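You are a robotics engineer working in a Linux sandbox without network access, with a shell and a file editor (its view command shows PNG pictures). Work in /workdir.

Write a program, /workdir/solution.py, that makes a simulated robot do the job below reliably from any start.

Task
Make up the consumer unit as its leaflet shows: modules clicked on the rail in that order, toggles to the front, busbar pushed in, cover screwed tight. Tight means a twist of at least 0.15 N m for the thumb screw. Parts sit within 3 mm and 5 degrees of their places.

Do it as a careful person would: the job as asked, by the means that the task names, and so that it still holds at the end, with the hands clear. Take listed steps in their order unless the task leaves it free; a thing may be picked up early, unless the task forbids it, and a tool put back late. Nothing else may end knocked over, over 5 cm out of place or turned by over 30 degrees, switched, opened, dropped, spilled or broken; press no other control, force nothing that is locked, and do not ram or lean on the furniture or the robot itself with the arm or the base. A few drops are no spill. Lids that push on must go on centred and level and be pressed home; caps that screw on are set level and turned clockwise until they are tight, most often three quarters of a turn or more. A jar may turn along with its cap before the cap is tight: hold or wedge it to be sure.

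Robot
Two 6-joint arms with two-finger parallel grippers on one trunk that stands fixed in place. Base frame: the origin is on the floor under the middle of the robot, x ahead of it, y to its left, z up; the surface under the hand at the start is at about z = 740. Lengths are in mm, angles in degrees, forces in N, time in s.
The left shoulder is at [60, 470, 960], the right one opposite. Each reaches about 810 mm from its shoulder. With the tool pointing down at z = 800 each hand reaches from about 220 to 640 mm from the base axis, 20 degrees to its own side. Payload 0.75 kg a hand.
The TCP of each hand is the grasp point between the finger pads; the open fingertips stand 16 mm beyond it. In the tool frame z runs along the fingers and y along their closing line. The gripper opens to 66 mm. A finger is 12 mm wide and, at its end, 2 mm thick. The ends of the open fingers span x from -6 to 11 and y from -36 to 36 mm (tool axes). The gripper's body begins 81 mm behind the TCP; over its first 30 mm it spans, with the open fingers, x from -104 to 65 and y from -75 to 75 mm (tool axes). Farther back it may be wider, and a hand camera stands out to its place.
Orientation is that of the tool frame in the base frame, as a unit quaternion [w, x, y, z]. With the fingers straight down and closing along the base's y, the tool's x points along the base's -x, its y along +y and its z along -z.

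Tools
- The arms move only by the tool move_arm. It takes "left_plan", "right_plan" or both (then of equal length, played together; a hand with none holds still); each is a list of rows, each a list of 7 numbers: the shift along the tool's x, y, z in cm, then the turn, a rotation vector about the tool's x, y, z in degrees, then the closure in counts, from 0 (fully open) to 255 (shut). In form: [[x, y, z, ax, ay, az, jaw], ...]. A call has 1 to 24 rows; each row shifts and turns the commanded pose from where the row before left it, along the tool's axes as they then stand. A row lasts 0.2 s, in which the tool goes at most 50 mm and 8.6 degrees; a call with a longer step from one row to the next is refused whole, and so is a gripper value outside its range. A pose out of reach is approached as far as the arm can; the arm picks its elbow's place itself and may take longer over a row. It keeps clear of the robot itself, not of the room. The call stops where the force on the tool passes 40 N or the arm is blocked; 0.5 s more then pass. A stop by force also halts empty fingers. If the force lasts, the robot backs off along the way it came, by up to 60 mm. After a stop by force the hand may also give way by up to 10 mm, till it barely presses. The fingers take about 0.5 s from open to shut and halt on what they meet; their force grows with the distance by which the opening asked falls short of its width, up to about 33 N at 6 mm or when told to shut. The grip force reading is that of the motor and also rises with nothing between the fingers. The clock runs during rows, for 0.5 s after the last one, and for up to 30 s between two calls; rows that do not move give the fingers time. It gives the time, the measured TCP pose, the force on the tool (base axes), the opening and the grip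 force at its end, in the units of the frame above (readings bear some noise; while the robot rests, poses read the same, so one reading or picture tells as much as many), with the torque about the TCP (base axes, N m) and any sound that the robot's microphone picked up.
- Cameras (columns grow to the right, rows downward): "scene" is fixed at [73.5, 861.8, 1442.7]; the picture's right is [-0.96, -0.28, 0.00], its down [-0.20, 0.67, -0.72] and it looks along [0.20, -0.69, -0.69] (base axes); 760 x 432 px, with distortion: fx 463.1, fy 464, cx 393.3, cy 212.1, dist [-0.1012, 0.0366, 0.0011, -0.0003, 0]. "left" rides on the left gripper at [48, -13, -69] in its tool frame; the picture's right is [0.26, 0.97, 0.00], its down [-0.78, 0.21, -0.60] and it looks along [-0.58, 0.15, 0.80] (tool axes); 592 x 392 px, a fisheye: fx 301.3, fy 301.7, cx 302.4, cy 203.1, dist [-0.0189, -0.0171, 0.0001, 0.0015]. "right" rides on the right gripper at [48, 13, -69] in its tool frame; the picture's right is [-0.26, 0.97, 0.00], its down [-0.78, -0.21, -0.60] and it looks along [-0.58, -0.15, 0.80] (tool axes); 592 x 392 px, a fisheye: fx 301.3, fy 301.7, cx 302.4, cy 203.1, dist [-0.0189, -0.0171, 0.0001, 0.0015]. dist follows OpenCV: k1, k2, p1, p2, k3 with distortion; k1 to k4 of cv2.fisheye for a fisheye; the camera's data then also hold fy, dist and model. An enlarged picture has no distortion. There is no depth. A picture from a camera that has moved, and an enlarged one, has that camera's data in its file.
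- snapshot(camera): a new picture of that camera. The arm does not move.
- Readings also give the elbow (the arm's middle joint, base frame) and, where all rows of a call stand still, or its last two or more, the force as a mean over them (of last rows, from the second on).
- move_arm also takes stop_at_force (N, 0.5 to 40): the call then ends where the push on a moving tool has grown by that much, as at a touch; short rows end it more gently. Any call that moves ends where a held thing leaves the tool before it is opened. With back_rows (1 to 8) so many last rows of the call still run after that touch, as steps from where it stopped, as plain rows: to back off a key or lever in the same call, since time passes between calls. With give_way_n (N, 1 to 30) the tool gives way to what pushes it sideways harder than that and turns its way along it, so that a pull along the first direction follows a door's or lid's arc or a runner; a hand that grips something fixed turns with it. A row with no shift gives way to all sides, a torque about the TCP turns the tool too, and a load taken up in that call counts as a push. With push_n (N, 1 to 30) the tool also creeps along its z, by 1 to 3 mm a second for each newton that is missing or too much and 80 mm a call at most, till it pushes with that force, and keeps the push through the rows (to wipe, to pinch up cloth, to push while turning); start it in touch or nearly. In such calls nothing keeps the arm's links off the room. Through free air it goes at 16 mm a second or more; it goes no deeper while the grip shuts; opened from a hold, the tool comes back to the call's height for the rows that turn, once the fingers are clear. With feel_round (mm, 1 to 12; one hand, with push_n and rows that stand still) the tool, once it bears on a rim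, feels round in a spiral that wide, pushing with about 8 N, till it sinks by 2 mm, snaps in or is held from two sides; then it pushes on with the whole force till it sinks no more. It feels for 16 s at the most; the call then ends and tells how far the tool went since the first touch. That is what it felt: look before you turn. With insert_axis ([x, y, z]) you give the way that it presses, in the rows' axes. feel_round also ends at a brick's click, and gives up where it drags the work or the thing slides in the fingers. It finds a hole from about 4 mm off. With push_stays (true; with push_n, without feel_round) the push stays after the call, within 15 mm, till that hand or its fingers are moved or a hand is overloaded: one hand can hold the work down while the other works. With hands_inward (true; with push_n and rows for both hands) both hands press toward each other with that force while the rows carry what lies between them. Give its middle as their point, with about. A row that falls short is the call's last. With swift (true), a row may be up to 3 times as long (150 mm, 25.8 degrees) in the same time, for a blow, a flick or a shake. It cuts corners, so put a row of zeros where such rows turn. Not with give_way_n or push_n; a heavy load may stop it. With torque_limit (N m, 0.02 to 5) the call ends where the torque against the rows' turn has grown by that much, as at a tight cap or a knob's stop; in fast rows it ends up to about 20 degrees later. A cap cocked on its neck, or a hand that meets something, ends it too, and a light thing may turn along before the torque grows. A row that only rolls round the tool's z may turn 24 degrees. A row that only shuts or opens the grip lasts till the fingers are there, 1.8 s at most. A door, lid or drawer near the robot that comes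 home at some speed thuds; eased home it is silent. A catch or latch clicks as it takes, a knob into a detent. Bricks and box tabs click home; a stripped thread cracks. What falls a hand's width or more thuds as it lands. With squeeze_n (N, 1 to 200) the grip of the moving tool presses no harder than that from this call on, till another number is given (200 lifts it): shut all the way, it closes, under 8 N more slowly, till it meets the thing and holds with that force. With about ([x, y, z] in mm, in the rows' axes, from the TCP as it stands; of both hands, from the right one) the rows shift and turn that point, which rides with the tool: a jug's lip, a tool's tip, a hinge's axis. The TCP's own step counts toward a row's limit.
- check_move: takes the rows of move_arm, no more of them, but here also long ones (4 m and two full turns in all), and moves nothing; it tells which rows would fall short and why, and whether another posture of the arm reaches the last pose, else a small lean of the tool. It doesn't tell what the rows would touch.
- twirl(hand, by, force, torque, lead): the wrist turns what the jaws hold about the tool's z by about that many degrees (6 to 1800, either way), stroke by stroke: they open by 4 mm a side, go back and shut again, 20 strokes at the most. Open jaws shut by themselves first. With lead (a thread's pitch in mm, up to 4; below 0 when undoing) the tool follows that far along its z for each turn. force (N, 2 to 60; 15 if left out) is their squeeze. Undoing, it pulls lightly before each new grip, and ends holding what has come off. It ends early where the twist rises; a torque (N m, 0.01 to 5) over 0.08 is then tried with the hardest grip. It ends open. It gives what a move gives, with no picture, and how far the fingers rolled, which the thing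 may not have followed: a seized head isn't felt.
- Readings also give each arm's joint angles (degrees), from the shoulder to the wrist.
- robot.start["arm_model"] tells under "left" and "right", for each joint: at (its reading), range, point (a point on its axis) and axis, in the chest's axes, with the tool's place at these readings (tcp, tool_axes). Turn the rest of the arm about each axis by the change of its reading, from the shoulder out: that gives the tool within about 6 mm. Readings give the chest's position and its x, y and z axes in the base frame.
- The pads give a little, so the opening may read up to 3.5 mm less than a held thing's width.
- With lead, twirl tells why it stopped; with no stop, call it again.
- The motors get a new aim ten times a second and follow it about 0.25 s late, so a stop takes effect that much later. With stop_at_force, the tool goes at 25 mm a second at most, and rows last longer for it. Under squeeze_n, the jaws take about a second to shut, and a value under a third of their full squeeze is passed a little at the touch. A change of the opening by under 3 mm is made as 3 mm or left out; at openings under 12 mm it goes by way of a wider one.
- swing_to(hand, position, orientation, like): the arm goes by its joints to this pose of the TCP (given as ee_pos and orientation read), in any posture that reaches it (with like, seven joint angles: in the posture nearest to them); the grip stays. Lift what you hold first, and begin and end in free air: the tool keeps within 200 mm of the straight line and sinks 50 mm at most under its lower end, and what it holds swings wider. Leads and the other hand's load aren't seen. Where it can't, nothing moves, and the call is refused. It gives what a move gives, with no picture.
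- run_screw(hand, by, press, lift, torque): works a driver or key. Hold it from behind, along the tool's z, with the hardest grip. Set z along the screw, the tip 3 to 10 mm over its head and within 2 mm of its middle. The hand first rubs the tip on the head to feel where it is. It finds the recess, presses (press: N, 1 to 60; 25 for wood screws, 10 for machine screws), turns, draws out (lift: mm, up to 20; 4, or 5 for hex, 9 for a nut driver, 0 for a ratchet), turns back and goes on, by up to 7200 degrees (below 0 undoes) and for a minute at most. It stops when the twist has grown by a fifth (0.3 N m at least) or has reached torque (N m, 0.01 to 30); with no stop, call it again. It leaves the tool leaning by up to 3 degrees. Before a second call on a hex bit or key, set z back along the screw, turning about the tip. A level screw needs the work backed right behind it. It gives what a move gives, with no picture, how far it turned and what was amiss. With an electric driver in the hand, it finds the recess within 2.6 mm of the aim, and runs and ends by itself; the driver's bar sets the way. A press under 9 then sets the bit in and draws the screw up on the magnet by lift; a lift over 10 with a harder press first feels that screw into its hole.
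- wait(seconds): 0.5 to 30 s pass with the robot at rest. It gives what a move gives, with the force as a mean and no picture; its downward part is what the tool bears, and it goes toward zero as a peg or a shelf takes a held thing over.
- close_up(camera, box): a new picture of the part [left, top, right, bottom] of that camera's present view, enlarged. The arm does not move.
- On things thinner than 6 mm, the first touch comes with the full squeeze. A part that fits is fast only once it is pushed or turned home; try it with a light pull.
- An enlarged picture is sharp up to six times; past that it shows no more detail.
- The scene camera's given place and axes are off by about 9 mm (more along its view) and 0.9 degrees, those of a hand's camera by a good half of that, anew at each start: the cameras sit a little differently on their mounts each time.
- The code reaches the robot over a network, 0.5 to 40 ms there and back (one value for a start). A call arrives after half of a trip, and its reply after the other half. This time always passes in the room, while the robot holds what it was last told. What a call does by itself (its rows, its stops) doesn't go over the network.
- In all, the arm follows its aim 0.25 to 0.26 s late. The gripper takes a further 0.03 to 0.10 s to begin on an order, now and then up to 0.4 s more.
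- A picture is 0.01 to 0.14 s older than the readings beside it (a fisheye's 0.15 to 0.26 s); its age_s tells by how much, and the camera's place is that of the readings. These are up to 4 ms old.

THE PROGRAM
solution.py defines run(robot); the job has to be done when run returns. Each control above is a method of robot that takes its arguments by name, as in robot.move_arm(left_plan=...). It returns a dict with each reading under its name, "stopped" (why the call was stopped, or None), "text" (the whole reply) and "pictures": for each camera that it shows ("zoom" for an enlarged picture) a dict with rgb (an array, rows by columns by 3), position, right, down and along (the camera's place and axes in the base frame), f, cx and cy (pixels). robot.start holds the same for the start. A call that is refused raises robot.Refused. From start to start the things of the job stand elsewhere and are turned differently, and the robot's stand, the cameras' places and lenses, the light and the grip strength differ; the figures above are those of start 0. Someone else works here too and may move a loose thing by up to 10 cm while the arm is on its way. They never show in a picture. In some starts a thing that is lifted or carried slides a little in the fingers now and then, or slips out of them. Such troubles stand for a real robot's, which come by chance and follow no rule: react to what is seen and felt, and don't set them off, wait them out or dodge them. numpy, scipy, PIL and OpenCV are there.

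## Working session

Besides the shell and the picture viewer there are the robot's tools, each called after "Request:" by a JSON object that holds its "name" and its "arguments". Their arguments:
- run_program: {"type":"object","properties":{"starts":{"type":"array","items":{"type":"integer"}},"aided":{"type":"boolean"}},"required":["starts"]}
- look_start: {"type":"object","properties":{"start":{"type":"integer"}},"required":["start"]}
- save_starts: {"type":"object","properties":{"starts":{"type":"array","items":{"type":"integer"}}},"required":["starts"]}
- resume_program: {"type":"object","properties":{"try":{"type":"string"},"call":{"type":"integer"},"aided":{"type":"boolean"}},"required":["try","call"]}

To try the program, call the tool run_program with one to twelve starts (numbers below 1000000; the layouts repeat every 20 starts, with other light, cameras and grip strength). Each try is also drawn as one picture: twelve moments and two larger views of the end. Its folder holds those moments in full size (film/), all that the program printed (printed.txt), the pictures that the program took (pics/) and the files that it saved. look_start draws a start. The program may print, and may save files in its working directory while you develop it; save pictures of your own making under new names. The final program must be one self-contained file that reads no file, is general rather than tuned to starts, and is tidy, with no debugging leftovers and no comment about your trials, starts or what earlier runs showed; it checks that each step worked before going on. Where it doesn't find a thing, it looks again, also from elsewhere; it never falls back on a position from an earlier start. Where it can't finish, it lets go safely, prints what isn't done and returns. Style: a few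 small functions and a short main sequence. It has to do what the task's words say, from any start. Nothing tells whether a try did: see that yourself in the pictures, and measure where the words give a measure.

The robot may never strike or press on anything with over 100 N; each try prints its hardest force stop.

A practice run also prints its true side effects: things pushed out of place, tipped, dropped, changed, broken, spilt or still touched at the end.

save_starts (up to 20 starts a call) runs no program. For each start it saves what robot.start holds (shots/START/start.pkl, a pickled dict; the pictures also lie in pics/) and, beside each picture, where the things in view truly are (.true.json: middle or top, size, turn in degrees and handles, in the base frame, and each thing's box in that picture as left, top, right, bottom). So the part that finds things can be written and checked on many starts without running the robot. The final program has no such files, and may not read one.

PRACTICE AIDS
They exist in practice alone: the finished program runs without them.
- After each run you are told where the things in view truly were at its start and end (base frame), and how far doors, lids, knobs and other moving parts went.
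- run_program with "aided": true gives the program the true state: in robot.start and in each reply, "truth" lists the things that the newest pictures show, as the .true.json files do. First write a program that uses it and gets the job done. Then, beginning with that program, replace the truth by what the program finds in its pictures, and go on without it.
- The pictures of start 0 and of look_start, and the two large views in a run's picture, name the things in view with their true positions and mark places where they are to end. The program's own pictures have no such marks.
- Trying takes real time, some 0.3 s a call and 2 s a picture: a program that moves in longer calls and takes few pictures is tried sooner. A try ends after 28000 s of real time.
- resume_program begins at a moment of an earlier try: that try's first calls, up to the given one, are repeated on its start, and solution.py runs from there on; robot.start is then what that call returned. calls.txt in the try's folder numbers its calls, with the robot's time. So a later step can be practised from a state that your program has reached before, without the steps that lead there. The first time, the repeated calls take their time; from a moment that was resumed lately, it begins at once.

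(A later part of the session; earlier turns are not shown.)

```bash
cd /workdir; ls runs | tail -15; cat solution.py; cat runs/033*/dev.log | head -80
```

```text
028_start18
028_start3
028_start5
028_start6
028_start7
028_start9
029_start0
029_start1
029_start2
029_start9
030_start0
030_start2
031_start0
032_start0
033_start0
import sys; sys.path.insert(0,'/workdir/src')
from exp import *
def run(robot):
    robot=Proxy(robot); b=refresh(restore(robot,'/workdir/runs/029_start0/ck_1.pkl'))
    seat=fetch(b,'screw',shift(85,POST_Y,POST_TOP-3)); arm=seat.arm
    def st(tag): log(tag,'t',arm.reply['t'],seat.off(),'F',arm.reading('wrist_force'),arm.sounds,{k:v for k,v in arm.reply.items() if not k.startswith(('left','right','chest')) and k not in('t','text','pictures','truth') and v})
    seat.approach((0,0,43),(0,0,16))
    for x,y in (2.5,0),(0,2.5),(-2,-2),(0,0),(2,-2):
        arm.go(seat.tool(x,y,14),seat.tool(x,y,7),step=4); st('above'); seat.look()
        arm.bear(); st('touch')
        arm.bear(rest=2,force=3,feel_round=4); st('felt')
        seat.look()
        arm.bear(rest=2,force=3,feel_round=4); st('felt again')
        arm.go(seat.tool(*seat.off()[:2],16),step=4); st('up'); seat.look()
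TAKE screw left [446.88  85.32 749.09   0.     0.   -48.89] tool z [-0.  0. -1.] (22.6, 36, 0.0, True) t 42.2
  refind screw 0.87 [-0.66 -0.98  1.05 -0.1   0.24  1.85] 1
  settled [ 0.05  0.7  -1.05  0.02  0.01  0.12]
  held screw 0.85 [-0.56  0.49 -0.41  0.14 -0.08  0.65] w 21.6 2
  grip vs plan [-0.96  0.04 -1.06  0.15  0.08  0.67]
  held screw 0.91 [-0.09  0.03  0.26  0.02  0.02  0.42] w 21.6 3
  refind unit 0.91 [-0.53 -3.09  0.27 -0.03  0.13  0.05] 4
 off [-2.35 -0.65 42.49  0.47  0.04 -0.49]
  held screw 0.92 [ 0.01 -0.12 -0.3   0.1  -0.25  0.41] w 21.6 5
  refind unit 0.91 [ 0.42 -0.68  1.1  -0.12 -0.2   0.  ] 6
 off [ 1.29 -0.22 17.95 -0.04 -0.42 -0.55]
above t 99.9 [-0.9  -0.6   4.91 -0.41  0.72  0.02] F [0.5, -1.2, 4.0]  {}
  held screw 0.91 [ 0.13 -0.11 -0.27  0.13  0.03  0.3 ] w 21.6 7
  refind unit 0.89 [-0.25  1.75 -1.24 -0.08  0.03 -0.38] 8
 off [ 1.46 -0.18  6.12 -0.41  0.77  0.11]
touch t 101.8 [ 1.06  0.36  3.18 -0.48  0.92  0.17] F [0.1, -0.5, 7.5]  {}
felt t 118.5 [ 1.54  1.07  1.97 -0.64 -0.16 -0.01] F [-10.2, 15.1, 11.8]  {'the left tool went since the first touch': [0.1, 0.5, -0.5]}
  held screw 0.90 [ 1.    0.28 -0.41 -0.5   0.24  0.95] w 21.6 9
  refind unit 0.90 [ 0.33 -1.25 -0.13  0.2  -0.09  0.31] 10
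 off [-0.63 -0.25  2.74 -0.27 -0.02 -1.32]
felt again t 135.4 [-2.19 -0.26  2.62 -0.29  0.36 -1.72] F [-7.6, 11.9, 6.7]  {'the left tool went since the first touch': [-0.1, 0.5, -1.0]}
up t 137.3 [-4.45 -0.94  4.43 -0.58  1.28 -0.12] F [3.0, -7.8, -17.4]  {}
  held screw 0.88 [-0.98 -0.3  -1.19  0.54 -2.24 -0.67] w 21.1 11
  refind unit 0.87 [-0.42  1.6   1.57 -0.48 -0.11 -0.41] 12
 off [-0.15 -0.33  3.53 -0.48 -0.57  0.99]
above t 140.3 [-1.42  1.91  8.3  -0.26  0.32 -0.15] F [-2.5, 3.3, -6.4]  {}
  held screw 0.88 [-0.49 -0.31  0.35  1.09 -1.08 -0.32] w 21.6 13
  refind unit 0.85 [ 0.66 -0.04  1.72 -0.59  0.39  0.27] 14
 off [-0.42  0.1   4.66 -0.57 -0.39  0.01]
touch t 142.7 [ 0.45  1.12  4.54 -0.37 -0.63 -0.07] F [-2.2, 4.2, -5.4]  {}
felt t 161.2 [ 4.29  3.17 -1.53  0.3  -1.72  0.23] F [1.6, -2.6, 11.4]  {'the left tool went since the first touch': [0.0, 0.1, -0.6]}
  held screw 0.90 [ 0.81  0.02 -0.46 -0.19  2.42  0.49] w 21.3 15
  refind unit 0.88 [ 2.11 -2.73 -2.7   0.19 -0.11  0.4 ] 16
 off [ 0.72 -0.35  2.09 -0.37  0.41 -0.72]
felt again t 178.7 [ 0.63  0.06  0.48  0.13 -0.91 -0.93] F [-8.7, 16.7, 8.5]  {'the left tool went since the first touch': [0.0, 0.2, -0.4]}
up t 180.6 [-2.37  1.67  7.49  0.1   0.86 -0.16] F [-3.2, 8.2, -16.7]  {}
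  held screw 0.88 [-0.32 -0.29 -0.24  0.96 -1.22 -0.23] w 21.6 17
  refind unit 0.87 [ 0.27  1.31  3.01 -0.52  0.07  0.5 ] 18
 off [-0.26 -0.12  3.88 -0.41 -0.12 -0.43]
above t 184.0 [-2.6  -0.51  4.71 -0.26  0.54  0.02] F [1.9, -2.4, -5.7]  {}
  held screw 0.90 [-0.45  0.06  0.2   0.05 -0.98 -0.21] w 21.6 19
  refind unit 0.88 [-0.65  0.35  0.29 -0.38 -0.07  0.05] 20
 off [-0.72 -0.11  3.49 -0.08 -0.17  0.18]
touch t 185.9 [-0.46  0.08  3.47 -0.04 -0.23  0.16] F [-0.9, 0.2, -5.8]  {}
felt t 204.0 [ 3.27  1.76 -3.13 -0.03 -0.22  0.31] F [-1.6, 1.7, 2.2]  {'the left tool went since the first touch': [1.4, -2.0, -1.0]}
  held screw 0.91 [ 0.94 -0.04  0.1  -0.23  2.01  0.27] w 21.6 21
  refind unit 0.83 [ 1.11 -1.48 -4.38  0.68  0.1   0.15] 22
 off [ 0.88 -0.32  1.93 -0.28  0.97 -0.11]
felt again t 221.5 [ 1.69  0.37  1.74 -0.16  0.36 -0.11] F [2.4, -9.5, 4.8]  {'the left tool went since the first touch': [0.2, -0.1, 0.0]}
up t 223.4 [ 1.05  0.51  6.04 -0.04  0.25 -0.23] F [5.4, -15.3, -24.2]  {}
  held screw 0.90 [-0.06 -0.07  0.08  0.25 -0.35  0.08] w 21.6 23
  refind unit 0.89 [-0.11 -1.24  2.64 -0.32 -0.09  0.21] 24
 off [ 0.12 -0.25  3.04 -0.23  0.09 -0.48]
above t 225.9 [-2.67 -0.71  4.16 -0.29  0.73  0.05] F [5.8, -14.3, -13.0]  {}
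  held screw 0.90 [-0.3  -0.02  0.06  0.08 -0.81 -0.11] w 21.6 25
  refind unit 0.89 [-0.28  0.69  0.74 -0.28 -0.11 -0.43] 26
 off [-0.19 -0.31  2.95 -0.12  0.13  0.52]
touch t 227.8 [-0.33  0.05  2.03  0.04 -0.03  0.48] F [6.1, -12.7, -12.4]  {}
felt t 247.0 [ 4.07  2.61 -1.13  0.35 -1.35  0.8 ] F [3.6, -10.5, 3.5]  {'the left tool went since the first touch': [0.2, -0.1, 0.0]}
  held screw 0.93 [ 0.92  0.08  0.51 -0.21  2.76  0.53] w 21.6 27
  refind unit 0.85 [ 1.92 -1.82 -2.87  0.45 -0.04  0.27] 28
 off [ 1.16 -0.14  1.82 -0.22  0.91  0.02]
felt again t 264.4 [-1.15 -2.19  0.94 -0.01 -0.57 -1.21] F [-11.5, 17.6, 1.8]  {'the left tool went since the first touch': [-2.5, 2.4, 0.1]}
up t 266.3 [-2.45  0.66  7.36  0.    0.59 -0.11] F [-1.0, -0.5, -21.6]  {}
  held screw 0.92 [-0.35 -0.12  0.04  0.4  -1.   -0.09] w 21.6 29
  refind unit 0.87 [-0.91  1.36  3.77 -0.18 -0.02  0.87] 30
 off [-1.01 -0.28  3.46 -0.17 -0.37 -0.93]
above t 269.4 [-1.    4.37  9.49  0.66  0.48  0.05] F [0.4, 3.6, -6.8]  {}
  held screw 0.83 [-0.63 -0.3   0.38  1.   -1.86  0.08] w 21.9 31
  refind unit 0.80 [ 2.57 -1.39  4.06 -0.93 -0.21  1.21] 32
 off [-1.99 -0.21  4.16  0.04 -0.76 -1.27]
touch t 272.1 [-0.93  0.16  2.58  0.11 -0.97 -1.25] F [1.8, 1.9, -4.4]  {}
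felt t 290.6 [ 3.89 -0.36 -6.83 -0.38 -2.48 -1.75] F [-6.2, 11.3, -7.3]  {'the left tool went since the first touch': [-0.2, 0.2, 0.1]}
  held screw 0.92 [ 1.68  0.15  0.07 -0.92  4.22  0.44] w 21.6 33
  refind unit 0.57 [-1.5  -2.32 -6.18  1.02  0.43  0.04] 34
 off [-0.41  0.15  0.43 -0.16  0.78 -2.01]
felt again t 310.8 [-6.42  7.86 -0.15  0.46  1.91 -1.39] F [16.1, -17.0, -0.8]  {'the left tool went since the first touch': [6.6, 4.9, -0.1]}
```

```bash
cd /workdir; sed -n 1,200p runs/029_start2/dev.log | cut -c1-170
```

```text
spot 240 0.93 [338.41 186.62 747.34   1.33  -0.14 -90.74] 1
cal left [ 38.  33.  58.  13. 101. 108.] score 0.93 [ 1.64  0.06 -2.78  0.94 -0.41  0.3 ] 2
cal left [ 23. -25. 137.  35.  50.  70.] score 0.90 [-2.91 -3.26 -0.33  0.4  -0.47 -0.59] 3
cal left [ 27.  10. 100.  18.  80.   0.] score 0.94 [ 0.2  -0.6   0.53 -0.03  0.12  0.08] 4
cal left [ 65.   1. 108. -23.  75. -28.] score 0.93 [-0.34 -0.36  0.32  0.15  0.02  0.02] 5
cal left [ 37.  41.  51.   4. 115. -43.] score 0.93 [-0.16 -0.71  0.84  0.09 -0.13 -0.07] 6
offsets [-0.   -0.2   0.29  1.41 -0.67  0.71] flange [ 0.46  0.16  0.25 -0.03 -0.22 -0.  ] worst 0.8 unit [335.51 176.54 747.52   0.     0.   -89.71]
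STEP 0 find the parts
cal right [ 59.   6. 104.  33.  28. 102.] score 0.92 [ 7.12 -0.28 -8.22 -1.84 -4.05  2.66] 11
cal right [35. 38. 57. 50. 76. 97.] score 0.97 [-1.56 -0.11  0.31 -0.81  0.17 -0.19] 12
cal right [71. 43. 53. -2. 58. 97.] score 0.92 [ 4.59 -0.82  2.21 -0.26 -0.2  -0.01] 13
cal right [55. 44. 48. 22. 75. -1.] score 0.94 [-0.03 -0.16  0.72 -0.61  0.19  0.14] 14
cal right [ 57.  18.  83.  15.  59. -30.] score 0.95 [ 0.34 -0.49 -1.42 -0.55  0.08  0.06] 15
offsets [-1.4  -0.14 -0.28  3.98  0.9   0.64] flange [ 0.64 -0.42 -1.    0.02 -0.11  0.  ] worst 1.7 unit [336.82 179.66 747.53   0.     0.   -89.68]
board [(np.float64(0.65), array([ 0.03, 29.95,  0.16])), (np.float64(0.5), array([-78.76,  29.72,   0.19])), (np.float64(0.48), array([-138.36,   29.79,    0.15])), (np.f
found unit 0.94 [335.23 176.81 747.53   0.    -0.   -89.77]
found cover 0.94 [344.54 461.71 747.53   0.     0.   -89.81]
found red 0.84 [443.39  -9.6  747.53   0.    -0.   -89.42]
found black 0.92 [309.87 -60.44 747.53  -0.    -0.   -89.71]
found blue 0.89 [ 309.49 -170.18  747.53   -0.      0.    -90.03]
found yellow 0.89 [ 445.39 -214.22  747.53   -0.     -0.    -89.56]
found blue 0.86 [ 444.97 -119.53  747.53   -0.     -0.    -89.34]
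found green 0.88 [444.49 -69.34 747.53  -0.    -0.   -89.96]
found yellow 0.78 [309.48   0.21 747.53  -0.     0.   -89.74]
found green 0.88 [ 309.41 -120.13  747.53   -0.      0.    -89.93]
found blank 0.93 [ 445.41 -169.89  747.53   -0.     -0.    -89.47]
found busbar 0.87 [479.95 208.34 747.53   0.     0.   -89.27]
found screw 0.92 [480.42 103.97 749.53   0.    -0.   -72.25]
found screw 0.91 [ 480.5    51.6   749.53    0.      0.   -156.25]
CHECKPOINT 1 call 50
STEP 1 click the red module on
TAKE red left [443.39  -9.6  747.53   0.    -0.   -89.42] tool z [ 0.   -0.37 -0.93] (44.8, 62, 1, False) t 48.0
  refind red 0.92 [-1.93 -3.26  0.04 -0.25 -0.3  -0.37] 1
  settled [ 0.5   0.74 -1.72 -0.12  0.05  0.27]
  held red 0.82 [ 0.59  0.13 -0.33 -0.02 -0.25  0.06] w 44.5 2
  grip vs plan [ 0.51  0.34 -1.96 -0.   -0.54  0.11]
 put down [-280.    107.      0.01   -0.      0.    -90.  ] 10.261099107624243
 lower [0. 0.] [ 4.34 -4.08  0.79 -0.77 -0.41  0.69] [-18.7, -1.7, 9.2]
TAKE red left [ 467.08  456.3   748.74   -0.42    0.88 -178.83] tool z [-0.02 -0.01 -1.  ] (44.8, 62, 0, True) t 126.7
  refind red 0.81 [ 0.75 -0.14 -1.49  0.21 -0.66 -0.13] 3
  settled [ 0.27 -0.94  0.84  0.    0.04  0.14]
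  held red 0.71 [-1.   -0.06 -1.48  0.04 -0.09 -0.18] w 44.5 4
  grip vs plan [ 1.2   0.5  -1.69 -0.16 -0.03  0.08]
  held red 0.84 [-0.    0.2   0.26 -0.32 -0.28  0.18] w 44.5 5
  refind unit 0.91 [ 0.13 -0.04  0.03 -0.06  0.14  0.09] 6
 off [ 3.48  3.83 88.07  0.23  0.63 -0.29]
  held red 0.78 [ 1.77 -0.24  4.55  0.17  2.03 -0.15] w 44.5 7
  refind unit 0.89 [ 0.74 -0.29  0.77  0.07 -0.16 -0.01] 8
 off [ 6.47  3.13 23.61  0.45 -1.83  0.16]
  held red 0.82 [-0.04 -0.05  0.19  0.1   0.03  0.  ] w 44.5 9
  refind unit 0.88 [ 0.15  0.07 -0.11 -0.02 -0.05  0.03] 10
 off [ 1.33  1.13  8.45  0.21 -0.43  0.22]
 lower [0.4 0. ] [-0.61 -0.89  2.26 -0.24  0.26  0.07] [1.9, 1.2, 2.6]
 press 8 [-0.67 -0.92  1.16 -0.24  0.26  0.05] [6.0, -3.9, 16.9] 
 press 12 [-0.64 -0.58  0.35 -0.08  0.27 -0.01] [0.3, -0.7, 19.9] snap
CHECKPOINT 2 call 86
STEP 2 click the black module on
TAKE black right [309.87 -60.44 747.53  -0.    -0.   -89.71] tool z [ 0. -0. -1.] (44.8, 62, 0, True) t 99.6
  refind black 0.81 [ 1.02  2.3   1.84  0.35 -0.15 -0.15] 11
  settled [ 0.93  0.74  0.74  0.44 -0.09 -0.36]
  held black 0.81 [ 0.54 -0.71 -0.43 -0.2   0.31 -0.3 ] w 44.5 12
  grip vs plan [-1.19  0.02  1.16  0.32  0.84 -0.4 ]
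 put down [180.   7.   0.  -0.   0. -90.] 11.99788444604189
 lower [0. 0.] [ 0.44 -0.39  3.83 -0.18 -0.29 -0.2 ] [1.8, 5.2, 7.9]
 lower [0. 0.] [ 0.57 -0.43  2.82 -0.23 -0.36 -0.19] [-8.9, -15.4, 9.9]
TAKE black left [ 375.41   -0.1   751.06   -0.26    0.12 -179.71] tool z [-0. -0. -1.] (44.8, 62, 0, True) t 169.0
  refind black 0.82 [-2.3  -3.78 -3.12 -0.01 -0.04  0.1 ] 13
  settled [ 0.1  -0.54 -1.52 -0.42 -0.1   0.1 ]
  held black 0.78 [ 0.21 -0.33  0.09 -0.14  0.02  0.06] w 44.5 14
  grip vs plan [-0.31  0.26 -0.69  0.67  0.1   0.16]
  held black 0.82 [ 0.2  -0.05  0.06  0.06 -0.03  0.02] w 44.5 15
  refind unit 0.91 [-1.36 -0.34 -0.78  0.03  0.15 -0.1 ] 16
 off [ 7.49  3.99 90.52  0.36 -0.75 -0.21]
  held black 0.84 [-0.   -0.13  0.01  0.1   0.01 -0.02] w 44.5 17
  refind unit 0.89 [ 0.97  0.22  1.05  0.01 -0.08  0.1 ] 18
 off [ 4.38  0.85 26.98 -0.09 -0.32  0.48]
  held black 0.82 [-0.09 -0.02  0.16  0.08 -0.02  0.08] w 44.5 19
  refind unit 0.89 [-0.34  0.04  0.12  0.07 -0.09  0.  ] 20
 off [-0.54 -0.49  7.71  0.11 -0.06 -0.  ]
 lower [0.4 0. ] [-1.91 -1.53  1.27 -0.23  0.51 -0.06] [-2.2, 3.8, 2.0]
 press 8 [-1.77 -1.3   0.1  -0.15  0.59  0.11] [5.6, -3.8, 13.2] 
 press 12 [-1.61 -1.16  0.    0.03  0.73  0.11] [3.3, -2.3, 18.0] 
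 press 16 [-2.11 -0.2  -0.78  0.3   0.95  0.11] [0.5, 1.4, 21.8] snap
CHECKPOINT 3 call 126
STEP 3 click the blue module on
TAKE blue right [ 444.97 -119.53  747.53   -0.     -0.    -89.34] tool z [ 0. -0. -1.] (44.8, 62, 0, True) t 200.4
  refind blue 0.79 [ 0.18  1.53  3.25  0.3  -0.09 -0.42] 21
  settled [-0.96  0.51 -0.19  0.04 -0.04  0.05]
  held blue 0.82 [-1.7   0.51 -0.23 -0.09  0.33 -0.07] w 44.2 22
  grip vs plan [ 2.06 -0.14 -1.24  0.14  0.37 -0.09]
 put down [ 240. -123.    0.   -0.    0.  -90.] 10.551299709295412
 lower [0. 0.] [ 1.94  0.04  2.5   0.24 -0.34 -0.14] [3.0, 7.7, 10.1]
TAKE blue left [ 245.58  -63.52  748.58   -0.14   -0.31 -179.56] tool z [ 0.01 -0.   -1.  ] (44.8, 62, 0, True) t 242.8
  refind blue 0.80 [-3.17 -2.89 -1.12 -0.05  0.48  0.01] 23
  settled [ 1.29  0.44 -0.53 -0.15  0.21 -0.07]
  held blue 0.72 [ 0.62  0.02 -1.61  0.33 -0.02  0.18] w 44.2 24
  grip vs plan [-2.37  0.36 -0.94 -0.03 -0.1   0.08]
  held blue 0.81 [ 0.05 -0.07  0.76  0.14 -0.    0.01] w 44.2 25
  refind unit 0.89 [-0.64 -0.29 -1.05  0.01  0.11 -0.13] 26
 off [ 7.2  -1.95 91.45  0.41 -0.69  0.03]
  held blue 0.84 [-0.05 -0.11 -0.22  0.01 -0.13 -0.05] w 44.2 27
  refind unit 0.88 [ 0.53 -0.21  1.11 -0.03 -0.08  0.18] 28
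 off [ 3.97  1.63 28.73  0.15 -0.42  0.38]
  held blue 0.80 [-0.04  0.05  0.02 -0.03 -0.02  0.  ] w 44.2 29
  refind unit 0.84 [-0.18 -0.31  0.03 -0.02 -0.05  0.02] 30
 off [-0.79 -0.89  8.08 -0.44  0.41 -0.01]
 lower [0.4 0. ] [-1.66 -0.45  0.84 -0.09  0.41  0.02] [3.2, -2.3, 5.8]
 press 8 [-1.91 -0.71 -0.   -0.17  0.48  0.02] [3.1, -2.3, 18.5] snap
CHECKPOINT 4 call 163
STEP 4 click the yellow module on
TAKE yellow right [ 445.39 -214.22  747.53   -0.     -0.    -89.56] tool z [ 0. -0. -1.] (44.8, 62, 0, True) t 271.4
  refind yellow 0.78 [-0.54  0.8   2.63  0.11 -0.06 -0.4 ] 31
  settled [-0.47  0.63  0.22 -0.02  0.13 -0.08]
  held yellow 0.84 [-1.56  0.24 -0.8   0.42  0.08  0.08] w 44.2 32
  grip vs plan [ 1.65  0.12 -1.92 -0.52  0.25 -0.18]
 put down [ 240. -123.    0.   -0.    0.  -90.] 10.553395362865968
 lower [0. 0.] [ 1.39 -0.62  1.32  0.14  0.05  0.19] [6.2, 13.9, -3.6]
TAKE yellow left [ 245.09  -62.77  748.72    0.26   -0.23 -179.26] tool z [ 0.  0. -1.] (44.8, 62, 0, True) t 316.5
  refind yellow 0.78 [-4.01 -0.32 -4.02  0.2   0.55  0.3 ] 33
  settled [-0.34  0.45  0.55 -0.02  0.02  0.12]
  held yellow 0.75 [-1.03 -0.01 -4.43  0.45  0.08  0.03] w 44.2 34
  grip vs plan [ 1.7   0.48 -4.47 -0.26  0.04  0.18]
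  held yellow 0.83 [ 0.06  0.21  0.44 -0.22 -0.17  0.28] w 44.2 35
  refind unit 0.91 [-0.07  0.92 -1.02  0.06  0.02 -0.26] 36
 off [ 8.3  -1.   90.14 -0.24 -0.4   0.07]
  held yellow 0.84 [-0.09 -0.08 -0.19  0.02 -0.13 -0.09] w 44.2 37
  refind unit 0.86 [ 0.02 -0.67  0.98 -0.11  0.    0.18] 38
 off [ 4.49  1.91 29.33 -0.01 -0.04  0.02]
  held yellow 0.78 [-0.01 -0.13  0.06  0.22  0.    0.02] w 44.2 39
  refind unit 0.82 [-0.09  0.12  0.16 -0.05 -0.03 -0.1 ] 40
 off [0.15 1.01 6.89 0.25 0.03 0.37]
 lower [0.4 0. ] [-0.84  0.11  0.9   0.12  0.34  0.11] [2.7, -1.4, 7.1]
 press 8 [-0.77  0.07  0.57  0.12  0.35  0.1 ] [-0.8, 1.7, 15.2] 
 press 12 [-1.33  0.16 -0.41  0.28  0.51  0.17] [1.8, 1.4, 22.4] snap
CHECKPOINT 5 call 199
STEP 5 click the blue module on
TAKE blue right [ 309.49 -170.18  747.53   -0.      0.    -90.03] tool z [-0. -0. -1.] (44.8, 62, 0, True) t 344.5
  refind blue 0.78 [ 0.69  0.22  2.02  0.26 -0.02  0.17] 41
  settled [-0.36 -0.87 -1.43 -0.28  0.15 -0.22]
  held blue 0.83 [-1.71 -0.02 -0.19 -0.2   0.45 -0.02] w 44.2 42
  grip vs plan [ 1.76 -0.07 -0.15  0.21  0.33 -0.33]
 put down [ 240. -123.    0.   -0.    0.  -90.] 10.558332731439597
 lower [0. 0.] [ 0.44 -1.48  6.58 -0.1  -0.23  0.22] [5.9, 15.6, -5.3]
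 lower [0. 0.] [ 1.16 -1.74  2.68 -0.2  -0.35  0.19] [1.1, 1.4, 9.7]
TAKE blue left [ 244.17  -62.36  750.12   -0.34    0.16 -179.34] tool z [-0.   -0.01 -1.  ] (44.8, 62, 0, True) t 389.4
  refind blue 0.80 [-3.2  -3.34 -2.42  0.17  0.05  0.16] 43
  settled [ 0.97 -0.74 -0.93 -0.2  -0.53 -0.04]
  held blue 0.73 [ 0.79 -0.95 -0.83  0.43  0.1   0.14] w 44.2 44
  grip vs plan [-1.54  0.49 -1.05 -0.13  0.61 -0.05]
  held blue 0.81 [ 0.12 -0.02  0.53 -0.   -0.1  -0.01] w 44.2 45
  refind unit 0.91 [ 0.1   0.64 -1.02  0.08  0.02 -0.05] 46
 off [ 7.53  0.48 89.08 -0.38 -0.55  0.11]
  held blue 0.82 [-0.08 -0.07 -0.28 -0.01 -0.13 -0.03] w 44.2 47
  refind unit 0.87 [ 0.03 -0.88  1.12 -0.12  0.02 -0.  ] 48
 off [ 2.17  1.31 26.5  -0.22  0.15  0.41]
  held blue 0.80 [-0.02 -0.06  0.16  0.14  0.02 -0.05] w 44.2 49
  refind unit 0.85 [ 0.3   0.47 -0.24 -0.05 -0.04  0.09] 50
 off [-0.8   0.08  7.7   0.09  0.17  0.16]
 lower [0.4 0. ] [-1.22 -0.76  2.07  0.05  0.42 -0.05] [0.6, -0.8, 3.1]
 press 8 [-1.24 -0.78  0.76  0.21  0.43 -0.05] [4.0, -5.5, 12.2] 
 press 12 [-0.6  -0.08 -0.42  0.46  0.18 -0.06] [10.2, -8.8, 19.6] snap
CHECKPOINT 6 call 240
STEP 6 click the green module on
TAKE green right [444.49 -69.34 747.53  -0.    -0.   -89.96] tool z [ 0. -0. -1.] (44.8, 62, 0, True) t 421.5
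  refind green 0.81 [ 0.13  0.96  2.57  0.33 -0.07  0.16] 51
  settled [ 0.39 -0.26 -1.18 -0.03 -0.09  0.13]
  held green 0.83 [-2.44 -1.16 -0.28  0.24  0.41 -0.  ] w 44.2 52
  grip vs plan [ 2.23  0.15 -2.16  0.05  0.73  0.09]
 put down [ 240. -123.    0.   -0.    0.  -90.] 10.561923120223256
 lower [0. 0.] [ 0.63 -1.11  2.59  0.01 -0.21 -0.04] [1.9, 6.1, 6.9]
TAKE green left [ 244.61  -61.96  750.05   -0.22   -0.01 -179.6 ] tool z [ 0. -0. -1.] (44.8, 62, 0, True) t 465.9
  refind green 0.79 [-3.16 -3.7  -2.29  0.08  0.18  0.13] 53
  settled [ 0.84  1.77 -2.27  0.1   0.08 -0.11]
  held green 0.71 [ 0.05  1.41 -1.32  0.46 -0.01  0.04] w 44.2 54
  grip vs plan [-1.41  0.38 -1.75 -0.42 -0.04  0.15]
  held green 0.82 [0.07 0.04 0.71 0.05 0.01 0.01] w 44.2 55
  refind unit 0.91 [-0.55  0.34 -0.98  0.12  0.03 -0.1 ] 56
 off [ 7.17  3.07 90.14 -0.18 -0.87 -0.13]
  held green 0.87 [ 0.02 -0.08 -0.38  0.01 -0.13 -0.13] w 44.2 57
  refind unit 0.87 [ 0.76 -0.27  1.34 -0.11  0.04  0.11] 58
 off [ 3.71  0.58 26.77  0.17  0.07  0.75]
  held green 0.84 [-0.11  0.1   0.21 -0.07 -0.02  0.02] w 44.2 59
  refind unit 0.85 [-0.42 -0.27 -0.13 -0.01 -0.1  -0.05] 60
 off [-0.79 -1.95  5.32 -0.27  0.24 -0.09]
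 lower [0.4 0. ] [-1.27 -0.91  0.63 -0.15  0.47  0.06] [-3.2, 4.9, 6.7]
 press 8 [-1.51 -0.63  0.43 -0.06  0.55  0.09] [5.4, -5.6, 15.3] 
 press 12 [-1.57 -0.68 -0.46 -0.09  0.58  0.09] [7.6, -5.5, 20.1] snap
CHECKPOINT 7 call 279
STEP 7 click the yellow module on
TAKE yellow left [309.48   0.21 747.53  -0.     0.   -89.74] tool z [-0. -0. -1.] (44.8, 62, 0, True) t 533.6
  refind yellow 0.79 [-3.54 -3.16  0.59  0.21  0.04  0.01] 61
  settled [-0.24  1.5  -2.49  0.47  0.09  0.24]
  held yellow 0.82 [0.53 0.27 0.17 0.14 0.29 0.34] w 44.2 62
  grip vs plan [-1.67  0.51 -1.23 -0.19  0.67  0.49]
  held yellow 0.78 [ 0.14 -0.05  0.09 -0.05  0.17 -0.02] w 44.2 63
  refind unit 0.86 [-0.4   0.73 -1.29  0.08  0.01  0.04] 64
 off [ 8.36  2.25 97.63  0.3  -1.22 -0.13]
  held yellow 0.81 [-0.08 -0.14 -0.28  0.07 -0.19  0.  ] w 44.2 65
  refind unit 0.87 [ 0.23 -0.71  1.1  -0.07 -0.   -0.12] 66
 off [ 4.34  3.94 32.72  0.62 -0.46  0.03]
```

```bash
cd /workdir; sed -n 200,480p runs/029_start2/dev.log | grep -v "^  held\|refind unit" | cut -c1-150
```

```text
 off [ 4.34  3.94 32.72  0.62 -0.46  0.03]
 off [ 0.88  0.64  8.59 -0.22  0.32  0.09]
 lower [0.4 0. ] [-1.03 -0.7   2.57  0.08  0.21  0.27] [4.4, -3.0, 4.3]
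 lower [0.4 0. ] [-0.72 -0.55  0.46  0.08  0.19  0.28] [-4.6, 5.5, 10.4]
 press 8 [-0.05 -0.01 -0.51  0.22  0.01  0.28] [7.3, -7.3, 17.3] snap
CHECKPOINT 8 call 301
STEP 8 click the green module on
TAKE green right [ 309.41 -120.13  747.53   -0.      0.    -89.93] tool z [-0. -0. -1.] (44.8, 62, 0, True) t 494.3
  refind green 0.81 [ 0.51  0.09  2.29  0.29 -0.08  0.07] 69
  settled [-0.61  0.7  -2.12  0.01  0.02  0.18]
  grip vs plan [ 2.18  0.01 -3.03 -0.01  0.31  0.09]
 put down [ 240. -123.    0.   -0.    0.  -90.] 10.566059307190484
 lower [0. 0.] [ 0.45 -0.93  2.76 -0.14 -0.23 -0.02] [0.7, 3.0, 4.5]
TAKE green left [ 244.56  -61.74  750.2    -0.21    0.25 -179.66] tool z [-0. -0. -1.] (44.8, 62, 0, True) t 581.4
  refind green 0.81 [-3.12 -3.69 -2.39  0.07 -0.06  0.13] 71
  settled [-0.81  2.64 -3.41  0.38 -0.05 -0.08]
  grip vs plan [-0.99 -1.94 -5.89  0.47 -0.69 -0.38]
 off [ 7.35  2.12 87.61  0.77 -0.3  -0.49]
 off [ 3.99  3.61 27.83  0.75 -0.13 -0.02]
 off [ 0.02 -2.12  5.75 -0.8  -0.65  0.5 ]
 lower [0.4 0. ] [-2.19 -1.75  0.33 -0.27  0.51  0.32] [-5.2, 8.5, 4.9]
 press 8 [-1.67 -1.06  0.32 -0.06  0.45  0.33] [0.2, 1.1, 13.2] 
 press 12 [-1.34 -0.33 -0.41  0.21  0.49  0.49] [2.3, 0.5, 17.2] snap
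CHECKPOINT 9 call 339
STEP 9 click the blank module on
TAKE blank right [ 445.41 -169.89  747.53   -0.     -0.    -89.47] tool z [ 0. -0. -1.] (44.8, 62, 0, True) t 609.6
  refind blank 0.76 [-0.59  1.59  2.06  0.43  0.2  -0.47] 79
  settled [-0.34  0.25 -0.02  0.04 -0.09 -0.18]
  grip vs plan [ 1.87  0.2  -0.25 -0.36  1.13  0.1 ]
 put down [ 240. -123.    0.   -0.    0.  -90.] 10.571670168465184
 lower [0. 0.] [ 2.2  -0.24  1.83 -0.18 -0.34 -0.18] [-3.8, -8.1, 4.5]
TAKE blank left [ 245.6   -63.    749.19   -0.21    0.16 -179.71] tool z [-0. -0. -1.] (44.8, 62, 0, True) t 659.9
  refind blank 0.82 [-3.31 -3.15 -1.88  0.38  0.16  0.06] 81
TROUBLE the blank part is not where it was 691.9
found unit 0.86 [335.1  177.91 747.53   0.    -0.   -89.79]
found cover 0.94 [345.09 462.26 747.53   0.     0.   -89.8 ]
found blank 0.90 [ 244.41  -63.39  747.53   -0.     -0.   -179.16]
found busbar 0.88 [480.04 208.52 747.53  -0.     0.   -89.87]
found screw 0.91 [ 480.19   51.52  749.53    0.      0.   -154.81]
found screw 0.89 [479.91 104.08 749.53   0.     0.   -84.99]
TAKE blank left [ 244.41  -63.39  747.53   -0.     -0.   -179.16] tool z [ 0. -0. -1.] (44.8, 62, 0, True) t 710.0
  refind blank 0.78 [-1.92 -2.73 -0.64  0.38  0.27 -0.37] 82
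  settled [-0.35  0.71 -2.52  0.08  0.22  0.05]
  grip vs plan [ 0.75  0.33 -4.44 -0.67  0.41  0.26]
 off [ 6.44  0.96 92.2  -0.1  -0.35 -0.13]
 off [ 4.1   3.87 29.07  0.22 -0.31  0.09]
 off [-0.75  0.54  8.97 -0.17  0.56  0.16]
 lower [0.4 0. ] [-0.56 -1.2   5.16 -0.02  0.5   0.04] [0.9, -1.5, 6.5]
 lower [0.4 0. ] [-0.51 -1.05  3.96  0.07  0.42  0.03] [-0.1, -1.6, 10.8]
 lower [1.04 0.74] [ 1.24  1.81  4.89  0.06 -0.1  -0.  ] [-4.1, 6.6, 7.5]
 lower [1.04 0.74] [ 1.14  1.73  4.57  0.04 -0.07 -0.  ] [-0.8, 3.9, 12.4]
 lower [ 0.52 -1.48] [ 0.55 -2.27  4.99 -0.01  0.01  0.05] [-3.7, 9.1, 4.2]
 lower [ 0.52 -1.48] [ 0.12 -2.61  4.31 -0.1   0.13  0.05] [-6.5, 9.9, 10.1]
 lower [0.72 1.65] [ 1.11  2.03  4.28 -0.31  0.12 -0.01] [-9.6, 11.9, 1.5]
 lower [0.72 1.65] [ 1.26  2.38  4.27 -0.23  0.09 -0.03] [2.8, -1.6, 10.0]
 lower [-0.28 -2.31] [ 0.25 -4.22  8.27  0.06  0.1   0.05] [-5.3, 6.6, 1.4]
 lower [-0.28 -2.31] [ 1.16 -4.19  4.7   0.1   0.07  0.06] [1.6, -2.2, 8.7]
 lower [-0.28 -2.31] [ 1.59 -4.44  4.7   0.02 -0.05  0.01] [-1.6, 0.2, 11.3]
 lower [-1.39  3.39] [-0.28  5.11  6.14  0.22 -0.4   0.  ] [1.0, -2.3, 3.7]
 lower [-1.39  3.39] [-0.84  4.45  3.98  0.02 -0.2   0.03] [-1.1, 2.2, 7.6]
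 lower [-1.39  3.39] [-0.79  4.49  3.98  0.02 -0.2   0.03] [-0.1, -0.4, 10.2]
TROUBLE the blank part would not go down into its place 801.9
 put down [-300.    137.      0.01   -0.      0.    -90.  ] 0.00546822221999298
 lower [0. 0.] [ 1.88  1.83  5.58  0.23 -0.44 -0.01] [6.9, -0.4, 13.4]
 lower [0. 0.] [ 1.88  2.23  4.59  0.47 -0.44 -0.29] [5.4, 0.3, 19.8]
TROUBLE the blank part would not go down into its place 815.6
 off [ 4.27  0.29 82.7  -0.19 -0.6   0.26]
 off [ 3.21  0.63 25.68 -0.4  -0.19  0.08]
 off [ 0.31 -0.08  8.37  0.01  0.22  0.08]
 lower [0.4 0. ] [-0.5  -2.11  4.1  -0.05  0.49  0.28] [1.5, -1.8, 11.6]
 lower [0.4 0. ] [-0.49 -2.09  3.64 -0.05  0.5   0.27] [-3.4, 3.2, 13.7]
 lower [1.02 1.47] [-1.44 -1.45  3.31 -0.41  0.7   0.22] [-10.6, 12.9, 7.7]
 lower [1.02 1.47] [-0.94 -0.82  2.32 -0.57  0.54  0.23] [-1.5, 2.3, 15.7]
 press 8 [-0.45 -0.48  2.22 -0.74  0.68  0.22] [-5.6, 4.7, 13.2] 
 press 12 [-0.52 -0.58  2.12 -0.98  0.93  0.22] [-8.8, 11.8, 17.0] 
 press 16 [-0.81 -0.75  2.03 -1.14  0.93  0.13] [-9.2, 9.8, 22.1] 
 press 20 [-1.37 -1.35 -1.73 -1.37  1.19  0.15] [-8.1, 8.9, 21.9] snap
CHECKPOINT 10 call 438
STEP 10 lay the busbar
TAKE busbar left [480.04 208.52 747.53  -0.     0.   -89.87] tool z [-0. -0. -1.] (13.5, 42, 0.0, True) t 853.7
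  refind busbar 0.71 [-0.04 -1.6  -1.9   0.1  -0.7   0.12] 96
  settled [-0.5  -0.43 -3.36 -0.19 -0.06 -0.01]
TROUBLE the fingers missed the busbar part 871.6
found unit 0.85 [335.18 176.9  747.53   0.    -0.   -89.77]
found cover 0.94 [344.57 462.44 747.53   0.    -0.   -89.78]
found busbar 0.94 [474.91 208.2  747.53  -0.    -0.   -92.56]
found screw 0.89 [480.69 103.44 749.53  -0.    -0.   -85.97]
found screw 0.89 [481.6   51.99 749.53   0.     0.   -10.17]
TAKE busbar left [474.91 208.2  747.53  -0.    -0.   -92.56] tool z [ 0. -0. -1.] (13.5, 42, 0.0, True) t 889.5
  refind busbar 0.65 [-0.79 -0.58 -1.5   0.2   0.09  0.24] 97
  settled [ 1.01 -0.8   0.85 -0.32 -0.37  0.12]
  grip vs plan [-0.98 -0.29 -0.75  0.52 -1.38 -0.53]
 off [ 0.44  2.77 76.09 -1.17 -0.46 -0.5 ]
 off [-0.13  0.47 35.57 -0.32 -0.14 -0.13]
 off [-0.46 -0.97  5.77 -0.08 -0.54 -0.19]
 lower [0. 0.] [-0.63  0.11  0.67 -0.02  0.43  0.2 ] [1.5, -3.6, 11.5]
 off [0.03 0.71 1.27 0.17 0.15 0.21]
CHECKPOINT 11 call 489
STEP 11 push the busbar in
  refind busbar 0.70 [-0.35  1.17 -1.76  0.47 -0.35 -0.02] 108
 bar [ 18.12 -50.96  31.27   0.36   0.29   0.1 ] tip [ 17.8  -67.82  73.46] [0.9, -2.2, 4.2]
  refind busbar 0.74 [ 0.27 -0.95 -0.25  0.03  0.05  0.18] 110
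 bar [ 18.19 -50.79  29.15   0.32   0.37   0.35] tip [ 15.34 -63.12  33.15] [4.0, -8.9, -5.4]
  refind busbar 0.74 [-0.62  0.43 -1.23 -0.04 -1.82 -0.15] 112
 bar [ 18.22 -49.5   29.14   1.92  -0.14  -0.14] tip [ 19.49 -57.78  34.65] [-5.4, 11.4, 2.7]
  refind busbar 0.81 [ 0.32 -0.01 -0.65 -0.27  1.09 -0.18] 114
 bar [ 18.01 -40.85  29.76  -1.26  -0.12  -0.12] tip [ 17.85 -48.28  35.07] [-4.3, 8.6, 2.8]
  refind busbar 0.92 [-0.45 -0.2  -0.08  0.04  0.1  -0.17] 116
 bar [ 18.65 -33.4   29.84  -0.24   0.07  -0.17] tip [ 20.94 -40.79  34.98] [-14.3, 1.1, -2.8]
CHECKPOINT 12 call 503
STEP 12 put the cover on
TAKE cover left [344.57 462.44 747.53   0.    -0.   -89.78] tool z [ 0.  0. -1.] (10, 30, 0, True) t 1001.6
  refind cover 0.83 [-1.1  -0.55  0.24  0.34  0.29 -0.09] 117
  settled [-0.24 -0.48  0.4   0.04 -0.1   0.05]
  grip vs plan [-0.12 -1.31  2.1  -0.25 -0.88  0.32]
 off [-4.63  0.28 81.04 -0.62  1.45  0.39]
 off [-0.65 -1.07 48.46 -0.58  0.28 -0.26]
 off [ 0.1   0.24 27.47 -0.27  0.27  0.14]
 off [-1.4  -1.17 17.71 -0.16  0.52  0.35]
 lower [0. 0.] [ 0.32  1.02 15.89  0.24 -0.11  0.31] [1.4, -1.0, 2.7]
 lower [-0.22 -0.71] [-0.69 -0.23 20.4   0.23 -0.07  0.17] [-8.6, 6.4, -1.1]
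 lower [ 0.26 -2.05] [ 1.74 -0.67 26.82  0.33 -0.13 -0.19] [-8.8, 5.7, -2.2]
 lower [-0.96  0.36] [-0.43  2.66 34.21  0.28 -0.17  0.07] [-2.0, 1.2, 0.0]
 lower [-2.15 -1.95] [-2.11 -1.22 41.72  0.09 -0.17  0.22] [4.0, -1.0, 2.5]
 lower [ 1.28 -1.09] [ 2.12 -1.44 46.29  0.15 -0.05 -0.03] [2.1, -1.2, 2.9]
TROUBLE the cover part would not go down into its place 1058.8
 off [ 1.97  1.97 85.31  0.17  0.17  0.37]
 off [-1.29  3.79 53.99  0.73 -0.72 -0.49]
 off [ 0.46 -0.52 29.44 -0.1   0.08  0.03]
 off [-0.72 -2.39 19.83 -0.32  0.25  0.25]
 lower [0. 0.] [ 0.67  2.98 17.93  0.47 -0.37  0.22] [3.9, -1.0, 11.1]
 lower [-0.47 -2.09] [-0.86 -0.59 21.18  0.07 -0.13  0.12] [2.0, -1.3, 2.3]
 lower [ 0.14 -3.17] [ 1.24 -1.77 23.8   0.38 -0.16  0.15] [2.8, -0.6, 3.5]
 lower [-0.73  0.01] [-0.85  0.84 26.47 -0.02  0.1   0.13] [-10.3, 4.6, -0.9]
 lower [-0.73  0.01] [-0.32  1.78 26.69  0.28 -0.13 -0.27] [2.9, -0.4, 3.0]
 lower [-2.01 -1.68] [-0.65  1.15 32.94  0.42 -0.24  0.06] [2.7, 0.1, 3.4]
 lower [ 0.4  -2.48] [ 1.89 -2.1  38.48  0.35 -0.37 -0.19] [-11.2, 4.8, -3.3]
TROUBLE the cover part would not go down into its place 1101.9
 put down [-260.     47.      0.01    0.      0.     -0.  ] 0.03379557502869699
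 lower [0. 0.] [ 2.42 -0.04  6.69 -0.07 -0.37  0.09] [-4.3, -0.1, 0.8]
 lower [0. 0.] [ 2.79 -1.15  1.96 -0.03 -0.46  0.04] [-5.4, -1.1, 0.7]
found unit 0.87 [336.53 176.94 747.53  -0.    -0.   -89.48]
found cover 0.90 [408.13 437.66 747.53   0.    -0.   -89.33]
found screw 0.93 [481.46  50.93 749.53   0.     0.   -25.65]
found screw 0.91 [481.14 103.46 749.53   0.     0.   -87.27]
TAKE cover left [408.13 437.66 747.53   0.    -0.   -89.33] tool z [ 0.  0. -1.] (10, 30, 0, True) t 1129.3
  refind cover 0.82 [ 1.46  0.25  0.73  0.22  0.23 -0.07] 135
  settled [-1.03  1.39 -1.7   0.08  0.06 -0.32]
  grip vs plan [-0.17 -1.55  0.09  0.86 -1.46 -0.05]
 off [-2.41  1.55 83.86  0.92  0.78  0.31]
 off [ 1.55  2.04 48.66 -0.02  0.01  0.03]
 off [ 0.3  -0.41 28.21 -0.24  0.47 -0.03]
 off [-1.84 -2.72 19.27 -0.37  0.07 -0.25]
 lower [0. 0.] [ 1.35  3.07 18.83  0.58 -0.32  0.17] [4.6, -2.5, 8.6]
 lower [-0.94 -2.15] [-3.2  -5.17 19.02 -0.36  0.39 -0.08] [-10.9, 5.8, -2.4]
 lower [-0.94 -2.15] [-2.51 -4.8  16.41 -0.45  0.3  -0.03] [-7.8, 4.8, 2.7]
 lower [-0.94 -2.15] [-1.64 -4.64 16.15 -0.31  0.1  -0.36] [-2.1, 0.4, 7.6]
 lower [ 0.21 -0.4 ] [ 0.19  0.   16.39  0.07  0.01 -0.04] [2.3, -0.7, 3.8]
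 lower [ 0.21 -0.4 ] [ 0.14 -0.04 13.44 -0.06  0.1  -0.08] [-2.1, 1.0, 1.3]
 lower [ 0.21 -0.4 ] [ 0.74  0.96 12.41  0.12 -0.   -0.1 ] [1.5, -0.9, 2.9]
 lower [-0.31  0.88] [ 0.99  1.69 17.29  0.29 -0.24 -0.23] [3.2, -1.7, 9.1]
 lower [-2.5  -0.76] [-4.68 -1.79 20.04  0.01  0.13  0.13] [-3.0, 1.0, -0.5]
 lower [-2.5  -0.76] [-2.95 -1.04 17.59  0.22  0.04  0.05] [-5.2, 3.9, 0.0]
 lower [-2.5  -0.76] [-2.77 -0.55 15.44  0.25  0.03  0.07] [-6.9, 2.4, 0.0]
 lower [-2.5  -0.76] [-2.88  0.23 12.73  0.22  0.06  0.15] [-6.0, 2.9, 0.4]
 lower [-2.5  -0.76] [-3.12 -0.66 10.44  0.18 -0.01  0.12] [-1.3, -1.5, 1.2]
 lower [-2.5  -0.76] [-3.04 -1.    8.47  0.04 -0.09 -0.1 ] [-6.7, 2.9, -0.1]
 lower [-2.5  -0.76] [-2.99  1.67  7.46  0.61 -0.17  0.19] [3.4, -2.1, 3.3]
 lower [ 1.54 -1.93] [ 0.56 -1.89 10.75 -0.01  0.09  0.23] [-8.8, 8.1, 0.2]
TROUBLE the cover part would not go down into its place 1228.4
 off [ 3.39  2.89 87.01  2.11  0.12  0.26]
 off [-1.93  2.84 55.86  0.52 -0.64 -0.99]
 off [-1.68 -0.21 28.43 -0.04  0.15  0.3 ]
 off [-0.75 -2.1  18.39 -0.11  0.34  0.42]
 lower [0. 0.] [ 1.69  1.54 14.14  0.33 -0.19 -0.27] [-0.8, -0.6, 4.1]
 lower [0. 0.] [ 0.91  1.5   9.58  0.34 -0.06 -0.1 ] [-5.2, 1.6, -0.7]
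 lower [0. 0.] [ 1.49  1.91  6.67  0.37 -0.1  -0.08] [-1.0, -0.7, 3.9]
 lower [0. 0.] [ 1.69  1.82  2.96  0.27 -0.09 -0.1 ] [-0.8, 0.4, 6.2]
 lower [0. 0.] [ 1.8   1.87  1.48  0.38 -0.2  -0.03] [-7.1, 4.7, 4.4]
 off [ 0.68  0.54  1.26 -0.52  0.33 -0.27]
  refind cover 0.87 [-1.6   0.2  -1.94 -0.19  0.01  0.17] 155
 cover [ 0.83  0.31  0.75 -0.74  0.23 -0.03]
CHECKPOINT 13 call 646
STEP 13 stand the right screw
TAKE screw left [481.14 103.46 749.53   0.     0.   -42.27] tool z [-0.  0. -1.] (22.6, 36, 0.0, True) t 1267.9
  refind screw 0.83 [-0.55 -1.16  2.51 -0.14  0.31 -2.53] 157
  settled [-1.09  0.35 -3.28  0.23  0.22  0.08]
  grip vs plan [-0.56  0.03 -1.33 -0.35  0.3   0.62]
 off [-1.37  2.12 45.08  0.82 -0.4   0.29]
 off [-0.27 -2.37 16.64  0.56  0.05 -0.57]
 off [ 1.4   0.21  8.2  -0.06 -0.15 -0.08]
 lower [0. 0.] [ 1.15  1.64  7.42  0.56 -0.21  0.29] [1.6, 0.0, 12.3]
 lower [-0.81 -1.15] [-1.61 -0.96  8.67  0.2   0.   -0.08] [-3.4, 7.5, 3.7]
 lower [-0.81 -1.15] [-1.   -0.79  8.63  0.24 -0.15 -0.1 ] [-2.5, 7.1, 8.2]
 lower [-0.11 -2.1 ] [ 3.28 -2.05 12.07 -0.02 -0.57 -0.35] [-4.4, 6.5, 2.8]
 lower [-2.4   1.29] [-1.75  1.71 17.51 -0.14 -0.23 -0.  ] [-0.7, -0.9, 3.4]
 lower [-2.4   1.29] [-2.26  1.86 15.64 -0.06  0.03  0.1 ] [-1.0, 4.4, 3.9]
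 lower [-2.4   1.29] [-1.77  2.05 14.85  0.08 -0.17  0.11] [2.0, -1.7, 4.8]
 lower [-2.66 -0.6 ] [-2.74  0.32 19.27  0.07  0.02 -0.01] [0.9, -3.2, 5.2]
```

```bash
cd /workdir; for r in 030_start0 031_start0 032_start0; do echo == $r; grep -v "^  held\|refind unit" runs/$r/dev.log | cut -c1-140 | head -50; done
```

```text
== 030_start0
== 031_start0
TAKE red right [404.61 -29.9  747.09  -0.    -0.   -91.1 ] tool z [ 0. -0. -1.] (44.8, 62, 0, True) t 75.3
  refind red 0.86 [ 0.43  0.33  0.4  -0.27  0.16 -0.04] 1
  settled [ 0.47 -0.66 -0.77 -0.14  0.15  0.02]
  grip vs plan [ 0.9   0.03 -3.67 -0.3  -0.4   0.09]
 put down [180.   7.   0.  -0.  -0. -90.] 12.012050532759822
 lower [0. 0.] [ 2.53 -1.14  2.19  0.04 -0.42 -0.11] [0.0, 0.1, 4.0]
TAKE red left [335.08 -21.74 748.33  -0.61   0.12 178.71] tool z [-0.   -0.01 -1.  ] (44.8, 62, 0, True) t 42.2
  refind red 0.86 [-0.41  1.02 -0.79  0.39  0.05  0.04] 3
  settled [ 1.2  -2.39  1.04 -0.42 -0.23  0.02]
  grip vs plan [-1.54  0.37 -0.72  0.33  0.27  0.13]
 off [ 4.72 -0.44 88.16 -0.18 -0.23  0.  ]
 off [ 5.18  2.57 29.05  0.27 -0.61  0.51]
 off [ 0.7   4.55  8.66 -0.05  0.07 -0.07]
above t 126.4 [ 0.7   4.55  8.66 -0.05  0.07 -0.07] F [2.1, -4.2, 5.0] lead [-0.06 -0.16  0.22  0.06 -0.06 -0.06]  {}
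touch t 128.7 [ 0.14  4.94  6.4  -0.04  0.26 -0.04] F [2.1, -2.1, 3.8] lead [-0.06 -0.53  0.22  0.06  0.06 -0.06]  {}
2.8
left_joint angles: [40.8, 13.2, 0.0, 119.8, -1.0, 47.0, 134.0]
left_elbow: [156.0, 386.9, 1238.1]
right_ee_pos: [276.6, -377.6, 1051.7]
right_orientation: [0.003, -0.02, 1.0, 0.018]
right_wrist_force: [3.4, 1.5, -0.3]
right_mean force: [3.36, 1.7, 0.09]
right_ft_torque: [0.02, -0.07, 0.02]
right_grip_width: 62.4
right_grip_force: 0.1
right_joint angles: [21.6, -24.1, 0.0, 115.3, 1.8, 87.7, 19.1]
right_elbow: [-3.1, -495.1, 1258.1]
left joints allow a turn about the tool's z of: [310.0, -40.0]
chest position: [0.0, -0.0, 959.9]
chest axes: [[1.0, 0.0, 0.0], [0.0, 1.0, 0.0], [0.0, 0.0, 1.0]]
still t 129.6 [ 0.37  5.22  6.4   0.02  0.21 -0.04] F [1.2, -1.7, 4.0] lead [-0.06 -0.53  0.14  0.06  0.14 -0.06]  {}
up10 t 131.3 [-1.19  0.78  7.74 -0.78  0.41 -0.04] F [6.9, -7.2, -12.1] lead [ 0.06 -1.26 -0.01 -0.06  0.06  0.06]  {}
above t 132.2 [-1.29  2.34  8.96 -0.1   0.15 -0.03] F [11.6, -8.5, -6.5] lead [ 0.06 -1.16  0.04  0.01 -0.06  0.06]  {}
touch t 134.0 [-0.15  3.42  8.99  0.34 -0.22 -0.05] F [8.4, -6.5, -2.6] lead [ 0.03 -1.   -0.21 -0.02  0.06  0.05]  {}
swept t 138.7 [-0.34  0.28  2.8   0.19  0.06  0.3 ] F [9.1, -6.4, -2.7] lead [ 0.05 -1.25 -0.22  0.06  0.06 -0.06]  {}
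push8 t 140.7 [ 0.95  1.08  0.03  0.86 -0.39  0.31] F [0.3, 0.4, 4.5] lead [-0.06 -1.26 -0.22  0.06  0.06 -0.06] snap {'heard': 'snap'}
TAKE black right [268.9  -77.32 747.09  -0.    -0.   -91.21] tool z [ 0. -0. -1.] (44.8, 62, 0, True) t 102.7
  refind black 0.86 [ 0.44 -0.82 -0.26 -0.23 -0.04 -0.1 ] 11
  settled [-0.85 -0.61 -0.62 -0.05 -0.1   0.25]
  grip vs plan [ 1.31 -0.07 -2.99 -0.05 -0.19  0.14]
 put down [180.   7.   0.  -0.  -0. -90.] 12.020563870103095
 lower [0. 0.] [ 1.05 -0.69  4.2  -0.28 -0.18  0.01] [-1.7, -4.4, 1.1]
 lower [0. 0.] [ 0.83 -0.54  1.91 -0.25 -0.13  0.01] [0.6, -0.2, 11.5]
TAKE black left [336.7  -19.03 749.    -0.06   0.17 178.97] tool z [-0. -0. -1.] (44.8, 62, 0, True) t 152.0
  refind black 0.85 [-0.44 -0.18 -0.83 -0.24 -0.02  0.06] 13
  settled [-0.81  0.53 -1.42  0.38  0.18  0.06]
  grip vs plan [ 2.25  0.42 -3.68 -0.51  0.22  0.03]
 off [ 6.19 -1.1  89.08  0.39 -0.13 -0.49]
 off [ 1.46  1.24 27.91 -0.63  0.08  0.44]
 off [ 1.14 -1.33 16.42  0.18 -0.09 -0.18]
== 032_start0
TAKE screw left [446.88  85.32 749.09   0.     0.   -48.89] tool z [-0.  0. -1.] (22.6, 36, 0.0, True) t 42.2
  refind screw 0.87 [-0.66 -0.98  1.05 -0.09  0.24  1.84] 1
  settled [ 0.19 -0.14 -1.1  -0.01 -0.02  0.03]
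  grip vs plan [-0.79  0.07 -1.13 -0.03  0.07  0.42]
 off [-3.74  1.41 39.71  0.47  0.08 -0.1 ]
 off [-0.6  -0.28 18.57 -0.02 -0.11 -0.08]
above t 99.9 [ 0.57  0.05  4.75 -0.04  0.34 -0.06] F [1.4, -2.1, 5.5]  {}
 off [ 2.91  0.2   6.09 -0.1   0.3   0.1 ]
touch t 101.8 [ 3.02  0.51  6.   -0.1   0.25  0.08] F [3.4, -6.6, 9.2]  {}grep: runs/030_start0/dev.log: No such file or directory
```

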